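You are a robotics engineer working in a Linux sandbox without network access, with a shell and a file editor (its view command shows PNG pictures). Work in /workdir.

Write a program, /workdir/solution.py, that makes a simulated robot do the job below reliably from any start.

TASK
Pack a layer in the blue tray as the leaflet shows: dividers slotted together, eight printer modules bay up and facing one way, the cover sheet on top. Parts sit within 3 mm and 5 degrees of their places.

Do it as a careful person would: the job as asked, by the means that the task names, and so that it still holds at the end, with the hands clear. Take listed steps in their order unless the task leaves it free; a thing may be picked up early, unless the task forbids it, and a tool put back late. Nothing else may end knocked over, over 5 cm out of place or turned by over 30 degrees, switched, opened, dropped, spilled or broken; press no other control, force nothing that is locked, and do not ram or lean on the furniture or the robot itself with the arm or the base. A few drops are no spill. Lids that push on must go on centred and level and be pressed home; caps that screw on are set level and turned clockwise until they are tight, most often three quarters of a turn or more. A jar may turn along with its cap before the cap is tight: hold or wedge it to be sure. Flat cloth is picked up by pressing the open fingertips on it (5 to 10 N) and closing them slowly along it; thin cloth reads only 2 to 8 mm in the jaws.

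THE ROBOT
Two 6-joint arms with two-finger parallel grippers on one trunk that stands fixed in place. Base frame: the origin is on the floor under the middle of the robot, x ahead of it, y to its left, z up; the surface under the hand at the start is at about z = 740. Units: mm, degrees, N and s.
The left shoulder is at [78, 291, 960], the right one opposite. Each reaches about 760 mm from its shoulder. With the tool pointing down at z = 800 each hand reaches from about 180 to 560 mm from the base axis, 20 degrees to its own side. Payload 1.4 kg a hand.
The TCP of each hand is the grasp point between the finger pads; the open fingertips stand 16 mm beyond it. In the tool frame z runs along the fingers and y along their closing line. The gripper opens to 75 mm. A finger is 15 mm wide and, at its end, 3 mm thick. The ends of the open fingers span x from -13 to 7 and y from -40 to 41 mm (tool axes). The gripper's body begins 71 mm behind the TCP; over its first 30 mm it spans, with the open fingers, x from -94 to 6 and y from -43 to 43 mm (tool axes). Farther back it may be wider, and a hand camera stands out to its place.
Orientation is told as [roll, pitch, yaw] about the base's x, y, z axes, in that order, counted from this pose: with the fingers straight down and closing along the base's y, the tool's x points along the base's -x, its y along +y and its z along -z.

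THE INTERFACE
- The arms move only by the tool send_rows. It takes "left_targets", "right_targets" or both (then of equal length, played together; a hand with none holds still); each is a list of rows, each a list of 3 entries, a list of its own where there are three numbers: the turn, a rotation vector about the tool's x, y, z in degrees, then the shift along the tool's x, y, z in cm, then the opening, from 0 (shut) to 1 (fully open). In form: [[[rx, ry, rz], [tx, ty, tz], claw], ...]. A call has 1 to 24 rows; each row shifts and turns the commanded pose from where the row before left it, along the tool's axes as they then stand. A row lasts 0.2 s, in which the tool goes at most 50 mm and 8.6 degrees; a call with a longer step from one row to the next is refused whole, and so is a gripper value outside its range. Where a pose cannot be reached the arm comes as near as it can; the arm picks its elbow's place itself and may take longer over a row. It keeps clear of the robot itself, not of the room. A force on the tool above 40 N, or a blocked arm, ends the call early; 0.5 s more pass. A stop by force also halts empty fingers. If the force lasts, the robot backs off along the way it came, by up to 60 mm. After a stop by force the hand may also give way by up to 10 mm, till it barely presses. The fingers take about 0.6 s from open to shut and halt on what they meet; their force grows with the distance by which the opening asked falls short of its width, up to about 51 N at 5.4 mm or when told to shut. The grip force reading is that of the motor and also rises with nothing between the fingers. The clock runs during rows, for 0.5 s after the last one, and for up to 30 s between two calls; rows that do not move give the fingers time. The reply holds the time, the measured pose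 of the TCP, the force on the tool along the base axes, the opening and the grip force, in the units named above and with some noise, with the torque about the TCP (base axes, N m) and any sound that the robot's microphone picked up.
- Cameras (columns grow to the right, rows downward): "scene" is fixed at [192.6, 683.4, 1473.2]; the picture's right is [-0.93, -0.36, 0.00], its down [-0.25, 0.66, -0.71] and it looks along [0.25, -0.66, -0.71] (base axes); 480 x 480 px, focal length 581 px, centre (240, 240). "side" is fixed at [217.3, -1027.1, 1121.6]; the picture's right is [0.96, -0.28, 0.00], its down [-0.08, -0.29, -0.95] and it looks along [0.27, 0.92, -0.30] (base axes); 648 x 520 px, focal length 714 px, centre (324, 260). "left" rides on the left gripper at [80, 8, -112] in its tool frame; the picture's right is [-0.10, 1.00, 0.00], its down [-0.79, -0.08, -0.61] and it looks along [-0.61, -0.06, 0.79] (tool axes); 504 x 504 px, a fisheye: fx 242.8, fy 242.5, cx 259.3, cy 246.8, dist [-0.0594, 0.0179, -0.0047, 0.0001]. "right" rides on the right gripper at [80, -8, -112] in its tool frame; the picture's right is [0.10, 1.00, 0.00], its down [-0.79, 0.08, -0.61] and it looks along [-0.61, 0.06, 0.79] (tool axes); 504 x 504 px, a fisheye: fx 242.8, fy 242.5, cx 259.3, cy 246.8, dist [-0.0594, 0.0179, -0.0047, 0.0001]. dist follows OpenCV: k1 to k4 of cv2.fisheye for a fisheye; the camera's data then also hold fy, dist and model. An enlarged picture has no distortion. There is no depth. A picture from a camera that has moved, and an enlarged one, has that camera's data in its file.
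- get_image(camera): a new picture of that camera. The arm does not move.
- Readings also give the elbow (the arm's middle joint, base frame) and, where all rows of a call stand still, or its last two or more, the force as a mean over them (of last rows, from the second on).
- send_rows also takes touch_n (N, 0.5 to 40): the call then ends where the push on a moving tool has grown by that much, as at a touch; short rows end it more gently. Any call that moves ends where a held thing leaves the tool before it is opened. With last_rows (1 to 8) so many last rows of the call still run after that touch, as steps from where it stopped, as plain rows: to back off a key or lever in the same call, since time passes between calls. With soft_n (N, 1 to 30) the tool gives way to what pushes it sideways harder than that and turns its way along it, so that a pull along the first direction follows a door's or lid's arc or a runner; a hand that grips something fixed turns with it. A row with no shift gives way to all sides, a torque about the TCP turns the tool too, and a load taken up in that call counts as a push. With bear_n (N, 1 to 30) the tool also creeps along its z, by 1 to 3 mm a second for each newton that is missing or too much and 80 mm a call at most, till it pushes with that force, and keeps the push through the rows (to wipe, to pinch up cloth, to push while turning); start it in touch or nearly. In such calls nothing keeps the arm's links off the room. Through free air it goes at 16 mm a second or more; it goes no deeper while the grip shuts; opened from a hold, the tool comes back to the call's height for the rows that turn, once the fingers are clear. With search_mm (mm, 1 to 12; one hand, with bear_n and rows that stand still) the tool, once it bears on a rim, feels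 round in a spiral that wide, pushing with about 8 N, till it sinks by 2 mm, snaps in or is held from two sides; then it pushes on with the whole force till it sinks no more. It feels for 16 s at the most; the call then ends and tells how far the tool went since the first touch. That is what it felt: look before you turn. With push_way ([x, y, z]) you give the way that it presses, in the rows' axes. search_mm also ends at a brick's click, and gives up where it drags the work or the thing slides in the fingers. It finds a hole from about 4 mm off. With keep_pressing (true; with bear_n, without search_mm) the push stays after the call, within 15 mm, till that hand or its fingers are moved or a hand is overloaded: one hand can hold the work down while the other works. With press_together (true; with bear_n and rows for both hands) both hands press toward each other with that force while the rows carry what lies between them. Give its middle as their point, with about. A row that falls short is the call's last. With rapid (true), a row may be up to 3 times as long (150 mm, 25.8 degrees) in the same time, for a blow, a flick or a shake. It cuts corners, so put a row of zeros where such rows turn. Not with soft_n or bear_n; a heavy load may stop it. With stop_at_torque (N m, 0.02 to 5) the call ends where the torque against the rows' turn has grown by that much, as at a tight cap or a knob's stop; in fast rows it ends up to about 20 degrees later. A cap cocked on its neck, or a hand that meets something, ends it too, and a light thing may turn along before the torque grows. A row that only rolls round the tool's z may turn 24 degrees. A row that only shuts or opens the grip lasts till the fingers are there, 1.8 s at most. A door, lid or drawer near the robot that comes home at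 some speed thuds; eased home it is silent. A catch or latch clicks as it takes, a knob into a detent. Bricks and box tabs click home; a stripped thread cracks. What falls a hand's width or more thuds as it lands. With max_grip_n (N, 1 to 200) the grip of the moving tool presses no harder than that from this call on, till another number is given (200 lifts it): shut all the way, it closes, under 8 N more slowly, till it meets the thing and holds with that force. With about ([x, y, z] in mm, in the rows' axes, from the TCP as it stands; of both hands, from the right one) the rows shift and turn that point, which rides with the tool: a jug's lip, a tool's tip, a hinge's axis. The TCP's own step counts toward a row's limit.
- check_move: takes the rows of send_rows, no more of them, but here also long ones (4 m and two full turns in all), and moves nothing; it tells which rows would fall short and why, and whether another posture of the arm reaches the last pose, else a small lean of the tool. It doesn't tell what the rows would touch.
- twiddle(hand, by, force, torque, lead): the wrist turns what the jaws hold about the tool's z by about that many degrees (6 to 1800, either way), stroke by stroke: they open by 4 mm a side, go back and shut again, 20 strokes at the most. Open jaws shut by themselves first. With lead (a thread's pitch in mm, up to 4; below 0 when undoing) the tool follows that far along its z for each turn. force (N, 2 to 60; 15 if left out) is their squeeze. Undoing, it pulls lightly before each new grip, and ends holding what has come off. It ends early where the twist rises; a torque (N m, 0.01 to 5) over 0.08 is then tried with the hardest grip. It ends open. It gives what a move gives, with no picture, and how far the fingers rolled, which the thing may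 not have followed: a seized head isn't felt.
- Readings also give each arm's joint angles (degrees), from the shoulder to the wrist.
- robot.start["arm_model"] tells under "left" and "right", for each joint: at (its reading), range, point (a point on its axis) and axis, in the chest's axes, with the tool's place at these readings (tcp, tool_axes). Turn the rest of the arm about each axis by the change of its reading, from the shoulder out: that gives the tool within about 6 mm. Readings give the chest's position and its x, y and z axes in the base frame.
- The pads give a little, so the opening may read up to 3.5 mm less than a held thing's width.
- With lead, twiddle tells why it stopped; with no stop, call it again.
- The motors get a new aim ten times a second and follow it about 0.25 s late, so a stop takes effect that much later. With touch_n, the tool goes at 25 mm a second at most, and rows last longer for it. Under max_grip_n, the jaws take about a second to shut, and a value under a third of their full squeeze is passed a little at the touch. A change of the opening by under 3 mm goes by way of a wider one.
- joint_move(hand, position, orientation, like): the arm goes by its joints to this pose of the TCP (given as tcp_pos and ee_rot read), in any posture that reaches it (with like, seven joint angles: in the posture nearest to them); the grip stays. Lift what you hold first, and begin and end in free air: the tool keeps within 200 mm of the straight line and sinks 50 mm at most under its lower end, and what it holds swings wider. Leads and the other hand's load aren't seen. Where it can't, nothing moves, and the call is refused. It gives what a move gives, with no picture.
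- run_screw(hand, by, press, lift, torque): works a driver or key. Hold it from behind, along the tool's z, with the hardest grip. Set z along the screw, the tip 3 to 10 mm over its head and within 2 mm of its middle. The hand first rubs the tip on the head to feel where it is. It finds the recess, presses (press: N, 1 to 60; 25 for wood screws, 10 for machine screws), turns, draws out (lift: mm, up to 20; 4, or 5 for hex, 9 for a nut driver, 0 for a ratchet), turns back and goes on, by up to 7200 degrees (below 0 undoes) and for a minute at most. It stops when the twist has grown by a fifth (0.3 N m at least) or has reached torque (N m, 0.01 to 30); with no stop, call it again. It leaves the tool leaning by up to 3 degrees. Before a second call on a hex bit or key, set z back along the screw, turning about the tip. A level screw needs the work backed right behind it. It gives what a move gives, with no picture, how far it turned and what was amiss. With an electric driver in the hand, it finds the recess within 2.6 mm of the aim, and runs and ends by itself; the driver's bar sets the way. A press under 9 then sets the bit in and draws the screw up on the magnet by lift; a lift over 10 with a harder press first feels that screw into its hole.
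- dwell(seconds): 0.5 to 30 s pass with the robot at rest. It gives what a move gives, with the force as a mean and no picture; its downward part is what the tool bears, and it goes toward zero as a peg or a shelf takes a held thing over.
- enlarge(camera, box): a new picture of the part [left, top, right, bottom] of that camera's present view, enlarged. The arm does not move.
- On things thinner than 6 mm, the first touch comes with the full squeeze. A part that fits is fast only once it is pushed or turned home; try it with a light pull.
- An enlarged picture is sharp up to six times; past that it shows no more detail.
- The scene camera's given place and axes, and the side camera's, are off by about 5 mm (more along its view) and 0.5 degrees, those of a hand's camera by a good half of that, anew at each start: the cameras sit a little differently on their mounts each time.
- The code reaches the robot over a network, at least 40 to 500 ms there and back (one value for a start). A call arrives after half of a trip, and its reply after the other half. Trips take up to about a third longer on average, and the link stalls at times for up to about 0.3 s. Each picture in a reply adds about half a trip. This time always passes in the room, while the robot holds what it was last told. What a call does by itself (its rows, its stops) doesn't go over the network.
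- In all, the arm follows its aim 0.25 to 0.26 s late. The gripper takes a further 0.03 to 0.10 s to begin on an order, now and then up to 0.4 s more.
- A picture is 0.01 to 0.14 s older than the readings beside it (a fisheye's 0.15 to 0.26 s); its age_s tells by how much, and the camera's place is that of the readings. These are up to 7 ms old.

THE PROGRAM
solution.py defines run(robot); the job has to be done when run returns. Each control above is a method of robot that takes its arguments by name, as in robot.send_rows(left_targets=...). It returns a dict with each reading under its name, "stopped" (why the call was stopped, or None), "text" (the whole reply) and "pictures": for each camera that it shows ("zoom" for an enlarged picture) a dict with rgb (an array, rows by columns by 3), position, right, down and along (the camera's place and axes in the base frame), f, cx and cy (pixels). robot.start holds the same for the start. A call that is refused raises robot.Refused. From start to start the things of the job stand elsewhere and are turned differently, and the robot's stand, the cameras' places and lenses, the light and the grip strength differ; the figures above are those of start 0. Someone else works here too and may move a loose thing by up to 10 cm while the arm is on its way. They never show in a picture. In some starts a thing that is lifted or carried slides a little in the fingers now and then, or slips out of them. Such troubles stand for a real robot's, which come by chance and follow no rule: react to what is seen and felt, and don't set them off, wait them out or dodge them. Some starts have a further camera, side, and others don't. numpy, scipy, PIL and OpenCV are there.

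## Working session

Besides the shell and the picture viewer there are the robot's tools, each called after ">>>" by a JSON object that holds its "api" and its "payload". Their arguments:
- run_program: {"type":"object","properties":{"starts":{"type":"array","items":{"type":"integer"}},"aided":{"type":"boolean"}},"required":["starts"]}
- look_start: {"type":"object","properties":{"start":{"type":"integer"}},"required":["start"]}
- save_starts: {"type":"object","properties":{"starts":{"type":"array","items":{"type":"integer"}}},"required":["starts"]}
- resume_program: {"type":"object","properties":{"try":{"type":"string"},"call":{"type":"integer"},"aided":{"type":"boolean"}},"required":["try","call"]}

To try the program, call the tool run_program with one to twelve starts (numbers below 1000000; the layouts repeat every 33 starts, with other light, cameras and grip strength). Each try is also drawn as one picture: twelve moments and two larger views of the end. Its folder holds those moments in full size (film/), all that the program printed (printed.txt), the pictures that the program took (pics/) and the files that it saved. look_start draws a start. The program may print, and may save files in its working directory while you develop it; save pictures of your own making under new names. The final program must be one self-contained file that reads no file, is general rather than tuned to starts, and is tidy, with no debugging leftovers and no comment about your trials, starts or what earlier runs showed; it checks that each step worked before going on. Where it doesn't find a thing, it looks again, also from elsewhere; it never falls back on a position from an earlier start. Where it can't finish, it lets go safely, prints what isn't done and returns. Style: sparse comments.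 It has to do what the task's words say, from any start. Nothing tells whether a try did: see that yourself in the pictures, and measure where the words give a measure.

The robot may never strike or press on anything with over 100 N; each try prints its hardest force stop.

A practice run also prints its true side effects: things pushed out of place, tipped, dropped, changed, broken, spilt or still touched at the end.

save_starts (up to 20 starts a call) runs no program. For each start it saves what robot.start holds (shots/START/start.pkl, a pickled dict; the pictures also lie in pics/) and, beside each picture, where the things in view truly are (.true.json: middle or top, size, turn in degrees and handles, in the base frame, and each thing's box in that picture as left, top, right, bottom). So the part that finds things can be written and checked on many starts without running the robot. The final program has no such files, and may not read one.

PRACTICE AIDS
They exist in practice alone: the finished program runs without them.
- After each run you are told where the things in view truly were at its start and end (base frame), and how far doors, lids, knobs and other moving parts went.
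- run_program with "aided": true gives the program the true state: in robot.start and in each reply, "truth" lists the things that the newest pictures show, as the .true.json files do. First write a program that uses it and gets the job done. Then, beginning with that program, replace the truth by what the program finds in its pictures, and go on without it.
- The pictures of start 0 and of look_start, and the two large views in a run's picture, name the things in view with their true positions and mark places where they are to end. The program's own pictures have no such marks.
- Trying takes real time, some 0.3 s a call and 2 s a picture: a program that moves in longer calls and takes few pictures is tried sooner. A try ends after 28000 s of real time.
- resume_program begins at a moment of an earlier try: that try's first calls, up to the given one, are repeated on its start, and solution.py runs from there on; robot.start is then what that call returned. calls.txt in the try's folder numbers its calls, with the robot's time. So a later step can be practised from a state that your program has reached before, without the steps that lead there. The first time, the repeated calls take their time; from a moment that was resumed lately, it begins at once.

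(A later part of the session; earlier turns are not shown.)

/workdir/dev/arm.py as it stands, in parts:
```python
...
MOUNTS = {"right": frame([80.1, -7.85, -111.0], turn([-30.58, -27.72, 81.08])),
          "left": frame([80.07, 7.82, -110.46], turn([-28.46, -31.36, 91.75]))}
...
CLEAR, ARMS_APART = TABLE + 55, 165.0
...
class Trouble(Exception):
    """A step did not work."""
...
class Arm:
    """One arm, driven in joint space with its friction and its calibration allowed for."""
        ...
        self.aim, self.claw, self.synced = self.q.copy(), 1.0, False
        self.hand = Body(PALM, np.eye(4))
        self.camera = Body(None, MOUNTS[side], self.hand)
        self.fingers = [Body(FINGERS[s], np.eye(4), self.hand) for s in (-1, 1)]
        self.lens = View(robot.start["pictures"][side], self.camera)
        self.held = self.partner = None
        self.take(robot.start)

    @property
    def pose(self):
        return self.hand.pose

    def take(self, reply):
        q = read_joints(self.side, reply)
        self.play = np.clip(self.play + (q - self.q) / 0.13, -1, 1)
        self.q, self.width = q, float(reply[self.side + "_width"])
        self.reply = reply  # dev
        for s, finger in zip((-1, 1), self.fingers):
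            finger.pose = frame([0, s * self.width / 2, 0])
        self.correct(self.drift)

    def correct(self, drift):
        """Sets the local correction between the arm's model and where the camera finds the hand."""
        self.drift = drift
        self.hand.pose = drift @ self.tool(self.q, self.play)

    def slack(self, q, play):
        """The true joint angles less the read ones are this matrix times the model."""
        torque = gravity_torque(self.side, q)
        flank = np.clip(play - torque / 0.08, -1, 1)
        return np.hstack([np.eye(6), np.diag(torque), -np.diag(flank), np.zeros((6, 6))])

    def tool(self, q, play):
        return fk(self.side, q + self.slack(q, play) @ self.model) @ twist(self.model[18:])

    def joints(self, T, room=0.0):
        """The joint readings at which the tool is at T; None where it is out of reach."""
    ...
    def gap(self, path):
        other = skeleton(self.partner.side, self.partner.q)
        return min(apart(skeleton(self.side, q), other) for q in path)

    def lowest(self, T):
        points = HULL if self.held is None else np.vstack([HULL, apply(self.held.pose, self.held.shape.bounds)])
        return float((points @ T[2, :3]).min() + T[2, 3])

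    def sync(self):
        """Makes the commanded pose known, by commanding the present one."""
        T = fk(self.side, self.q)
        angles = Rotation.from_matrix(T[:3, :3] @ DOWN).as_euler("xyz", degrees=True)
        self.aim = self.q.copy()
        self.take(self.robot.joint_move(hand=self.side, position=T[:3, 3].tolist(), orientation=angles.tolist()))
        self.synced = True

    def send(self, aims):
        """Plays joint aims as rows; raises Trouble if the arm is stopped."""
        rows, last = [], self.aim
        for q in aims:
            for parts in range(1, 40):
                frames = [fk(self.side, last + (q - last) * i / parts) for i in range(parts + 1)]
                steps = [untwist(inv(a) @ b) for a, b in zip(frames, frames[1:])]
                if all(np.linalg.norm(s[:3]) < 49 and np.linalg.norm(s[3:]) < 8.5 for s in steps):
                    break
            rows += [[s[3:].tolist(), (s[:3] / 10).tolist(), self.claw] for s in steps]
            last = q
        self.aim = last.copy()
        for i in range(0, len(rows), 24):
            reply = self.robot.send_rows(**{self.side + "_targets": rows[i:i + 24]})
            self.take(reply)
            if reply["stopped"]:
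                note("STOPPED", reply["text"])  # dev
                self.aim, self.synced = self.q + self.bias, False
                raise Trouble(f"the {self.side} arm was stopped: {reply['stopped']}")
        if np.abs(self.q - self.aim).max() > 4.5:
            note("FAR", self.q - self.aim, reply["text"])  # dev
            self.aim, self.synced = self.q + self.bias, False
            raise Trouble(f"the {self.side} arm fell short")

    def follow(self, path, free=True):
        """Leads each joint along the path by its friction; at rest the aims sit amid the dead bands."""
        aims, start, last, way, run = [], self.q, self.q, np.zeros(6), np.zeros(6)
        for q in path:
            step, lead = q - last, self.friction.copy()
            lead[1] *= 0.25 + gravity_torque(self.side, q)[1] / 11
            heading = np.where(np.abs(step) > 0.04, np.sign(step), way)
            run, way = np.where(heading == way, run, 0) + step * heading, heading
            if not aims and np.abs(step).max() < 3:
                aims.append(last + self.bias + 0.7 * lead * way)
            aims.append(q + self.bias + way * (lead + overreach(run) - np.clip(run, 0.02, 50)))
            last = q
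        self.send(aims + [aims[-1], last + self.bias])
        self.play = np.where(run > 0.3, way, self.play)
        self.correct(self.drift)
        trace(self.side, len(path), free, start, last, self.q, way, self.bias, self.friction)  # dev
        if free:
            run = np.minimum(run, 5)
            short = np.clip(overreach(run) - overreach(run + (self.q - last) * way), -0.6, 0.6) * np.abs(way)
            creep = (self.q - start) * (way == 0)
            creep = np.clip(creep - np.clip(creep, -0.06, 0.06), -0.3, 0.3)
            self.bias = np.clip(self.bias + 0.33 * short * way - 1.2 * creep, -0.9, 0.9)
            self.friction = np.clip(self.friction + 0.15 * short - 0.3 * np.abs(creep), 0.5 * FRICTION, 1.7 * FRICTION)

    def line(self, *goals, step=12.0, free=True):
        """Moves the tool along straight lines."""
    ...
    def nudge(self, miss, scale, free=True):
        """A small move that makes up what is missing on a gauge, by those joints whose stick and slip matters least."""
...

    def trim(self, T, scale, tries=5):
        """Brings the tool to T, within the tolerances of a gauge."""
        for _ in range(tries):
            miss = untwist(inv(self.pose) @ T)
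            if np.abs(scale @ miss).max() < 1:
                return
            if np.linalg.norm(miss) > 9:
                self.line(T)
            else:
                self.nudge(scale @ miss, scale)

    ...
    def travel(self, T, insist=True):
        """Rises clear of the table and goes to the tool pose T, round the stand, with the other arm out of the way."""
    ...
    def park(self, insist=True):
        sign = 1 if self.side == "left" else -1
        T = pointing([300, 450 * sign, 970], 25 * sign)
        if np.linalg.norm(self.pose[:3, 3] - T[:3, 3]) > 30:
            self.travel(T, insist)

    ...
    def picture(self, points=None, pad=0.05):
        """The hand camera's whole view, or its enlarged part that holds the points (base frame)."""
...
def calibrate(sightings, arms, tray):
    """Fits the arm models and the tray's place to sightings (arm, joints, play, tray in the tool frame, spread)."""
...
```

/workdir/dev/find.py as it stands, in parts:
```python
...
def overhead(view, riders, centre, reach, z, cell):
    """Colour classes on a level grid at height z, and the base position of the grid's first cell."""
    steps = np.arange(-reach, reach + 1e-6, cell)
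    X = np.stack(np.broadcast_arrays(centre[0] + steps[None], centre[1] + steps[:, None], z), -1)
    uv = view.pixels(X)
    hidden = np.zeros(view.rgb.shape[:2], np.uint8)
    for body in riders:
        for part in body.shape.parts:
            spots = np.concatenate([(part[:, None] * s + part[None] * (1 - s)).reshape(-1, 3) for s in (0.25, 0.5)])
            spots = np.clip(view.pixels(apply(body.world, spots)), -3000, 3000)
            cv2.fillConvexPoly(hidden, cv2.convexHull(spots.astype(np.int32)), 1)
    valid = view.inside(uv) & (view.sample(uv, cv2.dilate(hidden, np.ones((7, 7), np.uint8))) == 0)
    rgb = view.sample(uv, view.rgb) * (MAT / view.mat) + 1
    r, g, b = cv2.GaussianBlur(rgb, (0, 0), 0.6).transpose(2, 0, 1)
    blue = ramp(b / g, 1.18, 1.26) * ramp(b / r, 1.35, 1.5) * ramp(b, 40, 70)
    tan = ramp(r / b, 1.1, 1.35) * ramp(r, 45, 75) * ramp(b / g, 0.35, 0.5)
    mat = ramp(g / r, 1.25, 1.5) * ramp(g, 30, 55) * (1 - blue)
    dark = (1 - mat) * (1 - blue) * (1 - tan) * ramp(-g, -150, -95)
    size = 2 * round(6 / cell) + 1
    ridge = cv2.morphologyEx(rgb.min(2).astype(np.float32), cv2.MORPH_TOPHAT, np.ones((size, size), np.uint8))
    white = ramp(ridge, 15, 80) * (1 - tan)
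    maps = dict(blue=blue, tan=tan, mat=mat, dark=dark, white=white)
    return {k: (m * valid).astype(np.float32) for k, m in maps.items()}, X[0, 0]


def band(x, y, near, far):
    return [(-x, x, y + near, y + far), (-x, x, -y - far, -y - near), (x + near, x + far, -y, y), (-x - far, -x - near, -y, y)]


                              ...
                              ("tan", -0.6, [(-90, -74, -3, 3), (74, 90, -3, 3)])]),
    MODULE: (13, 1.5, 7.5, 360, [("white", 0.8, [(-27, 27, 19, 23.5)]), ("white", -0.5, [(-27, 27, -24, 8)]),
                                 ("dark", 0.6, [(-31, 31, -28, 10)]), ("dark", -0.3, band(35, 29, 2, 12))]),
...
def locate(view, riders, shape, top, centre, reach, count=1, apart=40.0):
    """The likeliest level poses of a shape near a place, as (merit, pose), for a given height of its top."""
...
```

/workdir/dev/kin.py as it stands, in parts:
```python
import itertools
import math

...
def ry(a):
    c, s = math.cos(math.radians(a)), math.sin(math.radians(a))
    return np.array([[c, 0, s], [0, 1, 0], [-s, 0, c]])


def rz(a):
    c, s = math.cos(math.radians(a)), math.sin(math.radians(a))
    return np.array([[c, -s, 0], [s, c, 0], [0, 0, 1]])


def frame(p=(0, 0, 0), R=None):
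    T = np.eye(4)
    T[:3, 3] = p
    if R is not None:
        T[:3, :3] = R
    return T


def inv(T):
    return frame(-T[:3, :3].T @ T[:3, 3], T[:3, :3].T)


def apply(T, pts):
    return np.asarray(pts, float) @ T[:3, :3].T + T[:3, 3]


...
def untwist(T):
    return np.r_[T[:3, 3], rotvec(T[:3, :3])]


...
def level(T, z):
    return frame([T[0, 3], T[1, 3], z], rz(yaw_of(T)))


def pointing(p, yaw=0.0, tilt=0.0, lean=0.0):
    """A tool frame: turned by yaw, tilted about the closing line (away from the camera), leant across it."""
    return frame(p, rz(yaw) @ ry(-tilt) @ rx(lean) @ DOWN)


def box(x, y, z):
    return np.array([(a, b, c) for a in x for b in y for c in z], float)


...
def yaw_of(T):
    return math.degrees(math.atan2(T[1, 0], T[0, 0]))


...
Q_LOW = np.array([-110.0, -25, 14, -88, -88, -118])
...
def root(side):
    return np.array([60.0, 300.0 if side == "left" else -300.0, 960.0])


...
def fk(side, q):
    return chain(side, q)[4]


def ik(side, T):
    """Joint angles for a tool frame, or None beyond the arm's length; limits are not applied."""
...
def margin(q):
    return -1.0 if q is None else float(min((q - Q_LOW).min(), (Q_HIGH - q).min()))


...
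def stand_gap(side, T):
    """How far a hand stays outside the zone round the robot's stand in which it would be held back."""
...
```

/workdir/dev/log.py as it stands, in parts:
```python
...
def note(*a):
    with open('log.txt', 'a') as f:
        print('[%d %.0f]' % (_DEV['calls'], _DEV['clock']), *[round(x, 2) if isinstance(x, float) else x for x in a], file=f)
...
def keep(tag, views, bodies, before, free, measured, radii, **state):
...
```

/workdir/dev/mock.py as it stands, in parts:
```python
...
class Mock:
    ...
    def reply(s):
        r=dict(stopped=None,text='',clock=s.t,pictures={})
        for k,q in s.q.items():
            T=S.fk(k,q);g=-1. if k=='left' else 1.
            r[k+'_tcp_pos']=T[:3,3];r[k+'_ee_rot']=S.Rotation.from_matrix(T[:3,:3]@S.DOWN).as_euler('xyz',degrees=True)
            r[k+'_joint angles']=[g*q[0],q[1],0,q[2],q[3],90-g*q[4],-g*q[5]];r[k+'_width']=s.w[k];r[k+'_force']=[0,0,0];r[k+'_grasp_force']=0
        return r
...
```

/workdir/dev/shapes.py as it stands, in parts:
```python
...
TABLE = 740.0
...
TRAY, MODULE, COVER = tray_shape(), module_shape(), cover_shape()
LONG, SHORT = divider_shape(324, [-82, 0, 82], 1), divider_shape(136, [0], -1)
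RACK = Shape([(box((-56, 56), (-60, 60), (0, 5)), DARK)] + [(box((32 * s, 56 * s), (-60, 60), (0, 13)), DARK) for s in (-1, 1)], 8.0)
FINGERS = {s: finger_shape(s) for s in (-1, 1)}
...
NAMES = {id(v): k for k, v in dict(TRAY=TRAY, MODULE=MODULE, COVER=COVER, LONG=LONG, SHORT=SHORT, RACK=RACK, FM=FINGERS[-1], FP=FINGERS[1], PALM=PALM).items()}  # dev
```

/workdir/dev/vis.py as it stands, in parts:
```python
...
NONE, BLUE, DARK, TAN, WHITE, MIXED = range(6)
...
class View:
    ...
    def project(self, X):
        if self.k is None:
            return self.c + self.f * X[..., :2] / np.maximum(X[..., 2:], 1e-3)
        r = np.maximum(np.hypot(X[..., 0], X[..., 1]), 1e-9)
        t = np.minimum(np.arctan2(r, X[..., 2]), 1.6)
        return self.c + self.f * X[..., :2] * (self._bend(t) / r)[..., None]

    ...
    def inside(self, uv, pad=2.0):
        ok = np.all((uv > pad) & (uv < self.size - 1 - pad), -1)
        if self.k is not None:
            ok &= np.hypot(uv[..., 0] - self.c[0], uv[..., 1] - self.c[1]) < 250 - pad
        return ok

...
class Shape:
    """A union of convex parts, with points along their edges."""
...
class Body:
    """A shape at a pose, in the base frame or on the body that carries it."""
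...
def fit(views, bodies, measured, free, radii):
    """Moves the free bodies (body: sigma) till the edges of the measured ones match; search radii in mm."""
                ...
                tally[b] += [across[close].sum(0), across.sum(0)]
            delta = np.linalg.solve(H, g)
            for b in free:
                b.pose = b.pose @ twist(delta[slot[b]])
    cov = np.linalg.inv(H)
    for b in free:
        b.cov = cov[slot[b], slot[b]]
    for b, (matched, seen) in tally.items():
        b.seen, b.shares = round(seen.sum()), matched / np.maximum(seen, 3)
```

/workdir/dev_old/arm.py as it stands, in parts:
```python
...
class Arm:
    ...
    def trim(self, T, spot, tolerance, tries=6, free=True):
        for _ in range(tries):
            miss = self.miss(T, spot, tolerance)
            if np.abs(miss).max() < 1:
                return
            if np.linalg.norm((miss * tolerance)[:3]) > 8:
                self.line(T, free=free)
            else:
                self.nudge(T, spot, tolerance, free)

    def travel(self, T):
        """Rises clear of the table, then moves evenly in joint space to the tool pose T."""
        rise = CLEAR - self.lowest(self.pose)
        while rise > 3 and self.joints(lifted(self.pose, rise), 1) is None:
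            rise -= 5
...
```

```bash
cd /workdir && cp -r dev dev_v2 && python - <<'E'
import re
def sub(f,a,b,n=1):
    s=open(f).read(); assert a in s,(f,a); open(f,'w').write(s.replace(a,b) if n==0 else s.replace(a,b,n))
sub('dev/kin.py','import itertools\n','import collections\nimport itertools\n')
sub('dev/shapes.py','RACK = Shape([(box((-56, 56), (-60, 60), (0, 5)), DARK)] + [(box((32 * s, 56 * s), (-60, 60), (0, 13)), DARK) for s in (-1, 1)], 8.0)',
 'RACK = Shape([(box((-60, 60), (-56, 56), (0, 5)), DARK)]\n             + [(box((34 * s, 60 * s), (-56, 56), (0, 13)), DARK) for s in (-1, 1)], 4.0)')
sub('dev/vis.py','matched / np.maximum(seen, 3)','(matched + 1) / (seen + 2)')
sub('dev/find.py','maps = dict(blue=blue, tan=tan, mat=mat, dark=dark, white=white)','maps = dict(blue=blue, tan=tan, mat=mat, dark=dark, white=white, seen=valid)')
sub('dev/find.py','''    MODULE: (13,''','''    RACK: (13, 2.0, 3, 180, [("dark", 1, [(-60, 60, -56, 56)]), ("dark", -0.8, band(60, 56, 3, 16)),
                             ("tan", 0.5, [(-60, 60, y - 5, y + 5) for y in (-45, -15, 15, 45)])]),
    MODULE: (13,''')
# arm
sub('dev/arm.py','''    def send(self, aims):
        """Plays joint aims as rows; raises Trouble if the arm is stopped."""''','''    def send(self, aims, give=9.0):
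        """Plays joint aims as rows; raises Trouble if the arm is stopped, or a joint falls short by more than give."""''')
sub('dev/arm.py','''                self.aim, self.synced = self.q + self.bias, False
                raise Trouble(f"the {self.side} arm was stopped''','''                self.aim, self.synced = self.q.copy(), False
                raise Trouble(f"the {self.side} arm was stopped''')
sub('dev/arm.py','''        if np.abs(self.q - self.aim).max() > 4.5:
            note("FAR", self.q - self.aim, reply["text"])  # dev
            self.aim, self.synced = self.q + self.bias, False''','''        if np.abs(self.q - self.aim).max() > give:
            note("FAR", self.q - self.aim, reply["text"])  # dev
            self.synced = False''')
sub('dev/arm.py','self.send(aims + [aims[-1], last + self.bias])','self.send(aims + [aims[-1], last + self.bias], 4.5 if free else 9.0)')
sub('dev/arm.py','def trim(self, T, scale, tries=5):','def trim(self, T, scale, tries=5, free=True):')
sub('dev/arm.py','''                self.line(T)
            else:
                self.nudge(scale @ miss, scale)''','''                self.line(T, free=free)
            else:
                self.nudge(scale @ miss, scale, free)

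    def above(self, T, least=40.0):
        """The pose from which the tool comes down to T: clear of all that stands on the table."""
        rise = max(least, CLEAR - self.lowest(T))
        return frame([*(-0.4 * rise * T[:2, 2]), rise]) @ T''')
E
cat > dev/eyes.py <<'E'
from find import *  # dev

HAND_SIGMA = (1.5, 1.5, 2.0, 0.4, 0.4, 0.3)
WATCHER_SIGMA = (6, 6, 6, 1.5, 1.5, 1.5)
WIDE, NEAR, FINE = (20, 14, 9, 5, 3, 1.8, 1.2), (8, 5, 3, 1.8, 1.2), (3, 1.8, 1.2, 1.2)
TIPS = frame([0, 0, 16])


def flat(shift, yaw):
    """The sigma of a thing that may only slide on the table."""
    return shift, shift, 0, 0, 0, yaw


def facing(T, like):
    """T, turned by half a turn if that brings its y axis nearer to a direction."""
    return T @ frame(R=rz(180 * (T[:2, 1] @ like[:2] < 0)))


def pinch(tip, yaw=0.0, tilt=0.0, lean=0.0):
    """The tool frame that puts the fingertips at a point."""
    return pointing(tip, yaw, tilt, lean) @ inv(TIPS)


def comfort(arm, *poses):
    """How far the arm stays from its limits at these tool poses; below zero out of reach."""
    room = 90.0
    for T in poses:
        q = arm.joints(T)
        if q is None:
            return -1.0
        room = min(room, margin(q), (q[2] - Q_LOW[2]) / 3, stand_gap(arm.side, fk(arm.side, q)))
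    return room


class Scene:
    """The arms, and what is known of the things on the table."""

    def __init__(self, robot):
        self.robot = robot
        self.left, self.right = self.arms = Arm(robot, "left"), Arm(robot, "right")
        self.left.partner, self.right.partner = self.right, self.left
        self.things = []
        self.tray = None

    def study(self, views, free, radii=NEAR, tag=""):
        """Fits the free bodies (body: sigma) to the views; these may be hands, whose local correction then follows."""
        parts = [b for arm in self.arms for b in [arm.hand] + arm.fingers]
        measured = [b for b in free if b not in parts]
        measured += [b for b in self.things if b.on in measured and b not in free and b.shape in (LONG, SHORT)]
        bodies = self.things + parts + [b for b in measured if b not in self.things]
        before = {b: b.pose.copy() for b in free}  # dev
        fit(views, bodies, measured, {b: np.array(sigma, float) for b, sigma in free.items()}, radii)
        for arm in self.arms:
            arm.settle()
        n = keep(tag, views, bodies, before, {b: np.array(s, float) for b, s in free.items()}, measured, radii, q=[a.q for a in self.arms], width=[a.width for a in self.arms])  # dev
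        note(f"look {n} {tag}", *[f"\n      {NAMES[id(b.shape)]} {b.shares}/{b.seen} moved {untwist(inv(before[b]) @ b.pose)} sd {b.spread}" for b in free])  # dev

    def choose(self, views, body, guesses, free, radii, least, enough=0.0, tag=""):
        """Fits from guesses of a body's pose, and keeps the best result if it scores at least so much."""
        before = {b: b.pose for b in free}
        best = least, before
        for guess in guesses:
            for b in free:
                b.pose = guess if b is body else before[b]
            self.study(views, free, radii, tag)
            if body.score > best[0] and body.seen > 25:
                best = body.score, {b: b.pose for b in free}
                if body.score > enough:
                    break
        for b, pose in best[1].items():
            b.pose = pose
        for arm in self.arms:
            arm.settle()
        return best[1] is not before

    def search(self, arm, view, shape, top, centre, reach, count=1):
        return locate(view, arm.riders, shape, top, centre, reach, count)

    def relocate(self, arm, body, top, sigma=HAND_SIGMA, least=0.48):
        """Finds a thing that stands level where it was, or near there, in a new picture; tells whether it did."""
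        view = arm.picture()

        def guesses():
            yield body.pose
            for _, T in self.search(arm, view, body.shape, top, body.pose[:2, 3], 150, 2):
                yield facing(T, body.pose[:2, 1])
        return self.choose([view], body, guesses(), {body: flat(10, 3), arm.hand: sigma}, WIDE, least, 0.65, "find")

    def look_for(self, arm, body, top, name):
        for shift, azimuth, distance, elevation in ((0, None, 300, 70), (70, 150, 380, 60), (-70, 210, 380, 60)):
            self.vantage(arm, body.pose[:3, 3] + [0, shift, 0], distance, elevation, azimuth)
            if self.relocate(arm, body, top, least=0.55):
                return
        raise Trouble(f"the {name} was not found")

    def vantage(self, arm, target, distance, elevation, azimuth=None, beside=False):
        """Brings the camera to look at a point, as nearly from the given side as the arm allows."""
        if azimuth is None:
            away = root(arm.side) - target
            azimuth = math.degrees(math.atan2(away[1], away[0]))
        options = itertools.product((0, -30, 40, 80, 130, 200), (0, -8, 8, -16, 16, -30), (0, -10, 10, -20, 20, -35, 35, -50, 50))
        weights = np.array([0.08, 1, 1] if beside else [0.25, 1, 0.5])
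        for dd, de, da in sorted(options, key=lambda o: np.linalg.norm(o * weights)):
            eye = target + rz(azimuth + da) @ ry(-elevation - de) @ [distance + dd, 0, 0]
            T = pointing(eye, azimuth + da + 180, 66 - elevation - de) @ frame(-arm.camera.pose[:3, 3])
            q = arm.joints(T, 7)
            if q is not None and arm.lowest(T) > CLEAR and not (beside and arm.gap([q]) < ARMS_APART + 25):
                note("vantage", arm.side, distance + dd, elevation + de, azimuth + da)  # dev
                return arm.travel(T, not beside)
        raise Trouble(f"the {arm.side} arm finds no place to look from")

    def sight_fingers(self, arm):
        """Finds where the camera sits relative to the fingers."""
        arm.picture()
        view = arm.picture(apply(arm.pose, box((-6, 6), (-44, 44), (-15, 16))))
        fit([view], arm.fingers, arm.fingers, {arm.camera: np.array([3, 3, 3, 0.3, 0.3, 0.3])}, (6, 4, 2.5, 1.5, 0.8, 0.6))
        note("fingers", arm.side, untwist(inv(MOUNTS[arm.side]) @ arm.camera.pose), [f.shares for f in arm.fingers])  # dev

    def viewpoints(self, arm, count):
        """Widely different tool poses from which the arm sees the tray."""
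        rng, options = np.random.default_rng(1), []
        x, y = self.tray.pose[:2, 3]
        corners = apply(self.tray.pose, box((-165, 0, 165), (-71, 71), (22,)))
        for _ in range(4000):
            place = [rng.uniform(250, x), y + rng.uniform(-200, 420), rng.uniform(850, 950)]
            T = pointing(place, rng.uniform(-130, 130), rng.uniform(-5, 35), rng.uniform(-25, 25))
            q = ik(arm.side, T)
            if margin(q) > 10 and abs(q[0]) < 62 and stand_gap(arm.side, T) > 25:
                X = apply(inv(T @ arm.camera.pose), corners)
                uv = arm.lens.project(X)
                clear = arm.lens.inside(uv, 25) & (uv[:, 1] < 240) & (np.linalg.norm(X, axis=1) < 530)
                if clear.sum() >= 5:
                    options.append(q)
        chosen, scale = [arm.q], np.array([1.5, 1, 1, 1, 1, 0.35])
        while options and len(chosen) <= count:
            gaps = [min(np.linalg.norm((q - c) * scale) for c in chosen) for q in options]
            chosen.append(options.pop(int(np.argmax(gaps))))
        tour = [chosen.pop(0)]
        while chosen:
            tour.append(chosen.pop(int(np.argmin([np.abs(q - tour[-1]).max() for q in chosen]))))
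        return [fk(arm.side, q) for q in tour[1:]]

    def sight_tray(self, arm, centre, reach):
        """The empty tray as the arm sees it from where it stands; None if unseen."""
        view = arm.picture()
        merit, T = self.search(arm, view, TRAY, TABLE + 22, centre, reach)[0]
        tray = Body(TRAY, facing(T, [1, 0]))
        self.study([view], {tray: (20, 20, 15, 4, 4, 5)}, WIDE, "tray")
        return tray if merit > 0.5 and tray.score > 0.52 and tray.seen > 100 else None

    def calibrate_arms(self):
        """Finds the tray, and fits both arms' models to its looks from many postures."""
        sightings = []
        for arm in self.arms:
            arm.sync()
        for arm, first in ((self.right, pointing([370, -190, 960], 0, 25)), (self.left, pointing([380, 120, 960], -40, 20))):
            arm.partner.park(False)
            arm.travel(first)
            self.sight_fingers(arm)
            for shift in ((0, 0), (60, 70), (0, -90), (-40, 90)):
                if self.tray is None:
                    arm.travel(frame([*shift, 0]) @ first)
                    self.tray = self.sight_tray(arm, (500, -180), 270)
            if self.tray is None:
                raise Trouble("the tray was not found")
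            self.tray.pose = level(self.tray.pose, TABLE)
            for T in self.viewpoints(arm, 7):
                arm.travel(T)
                tray = self.sight_tray(arm, self.tray.pose[:2, 3], 130)
                if tray:
                    sightings.append((arm, arm.q, arm.play, inv(arm.pose) @ tray.pose, tray.cov))
                    misses = calibrate(sightings, self.arms, self.tray)
                    arm.correct(np.eye(4))
            note("calibrated", arm.side, misses, "\n", arm.model, self.tray.pose[:3, 3], yaw_of(self.tray.pose))  # dev
        self.things.append(self.tray)
E
python - <<'E'
def sub(f,a,b,n=1):
    s=open(f).read(); assert a in s,(f,a); open(f,'w').write(s.replace(a,b,n))
sub('/workdir/dev/arm.py','''    def take(self, reply):''','''    @property
    def riders(self):
        return [self.hand] + self.fingers + ([self.held] if self.held else [])

    def take(self, reply):''')
sub('/workdir/dev/arm.py','''    def slack(self, q, play):''','''    def settle(self):
        """Keeps the hand where a fit has put it."""
        self.drift = self.pose @ inv(self.tool(self.q, self.play))

    def slack(self, q, play):''')
E
```

```text
(no output)
```

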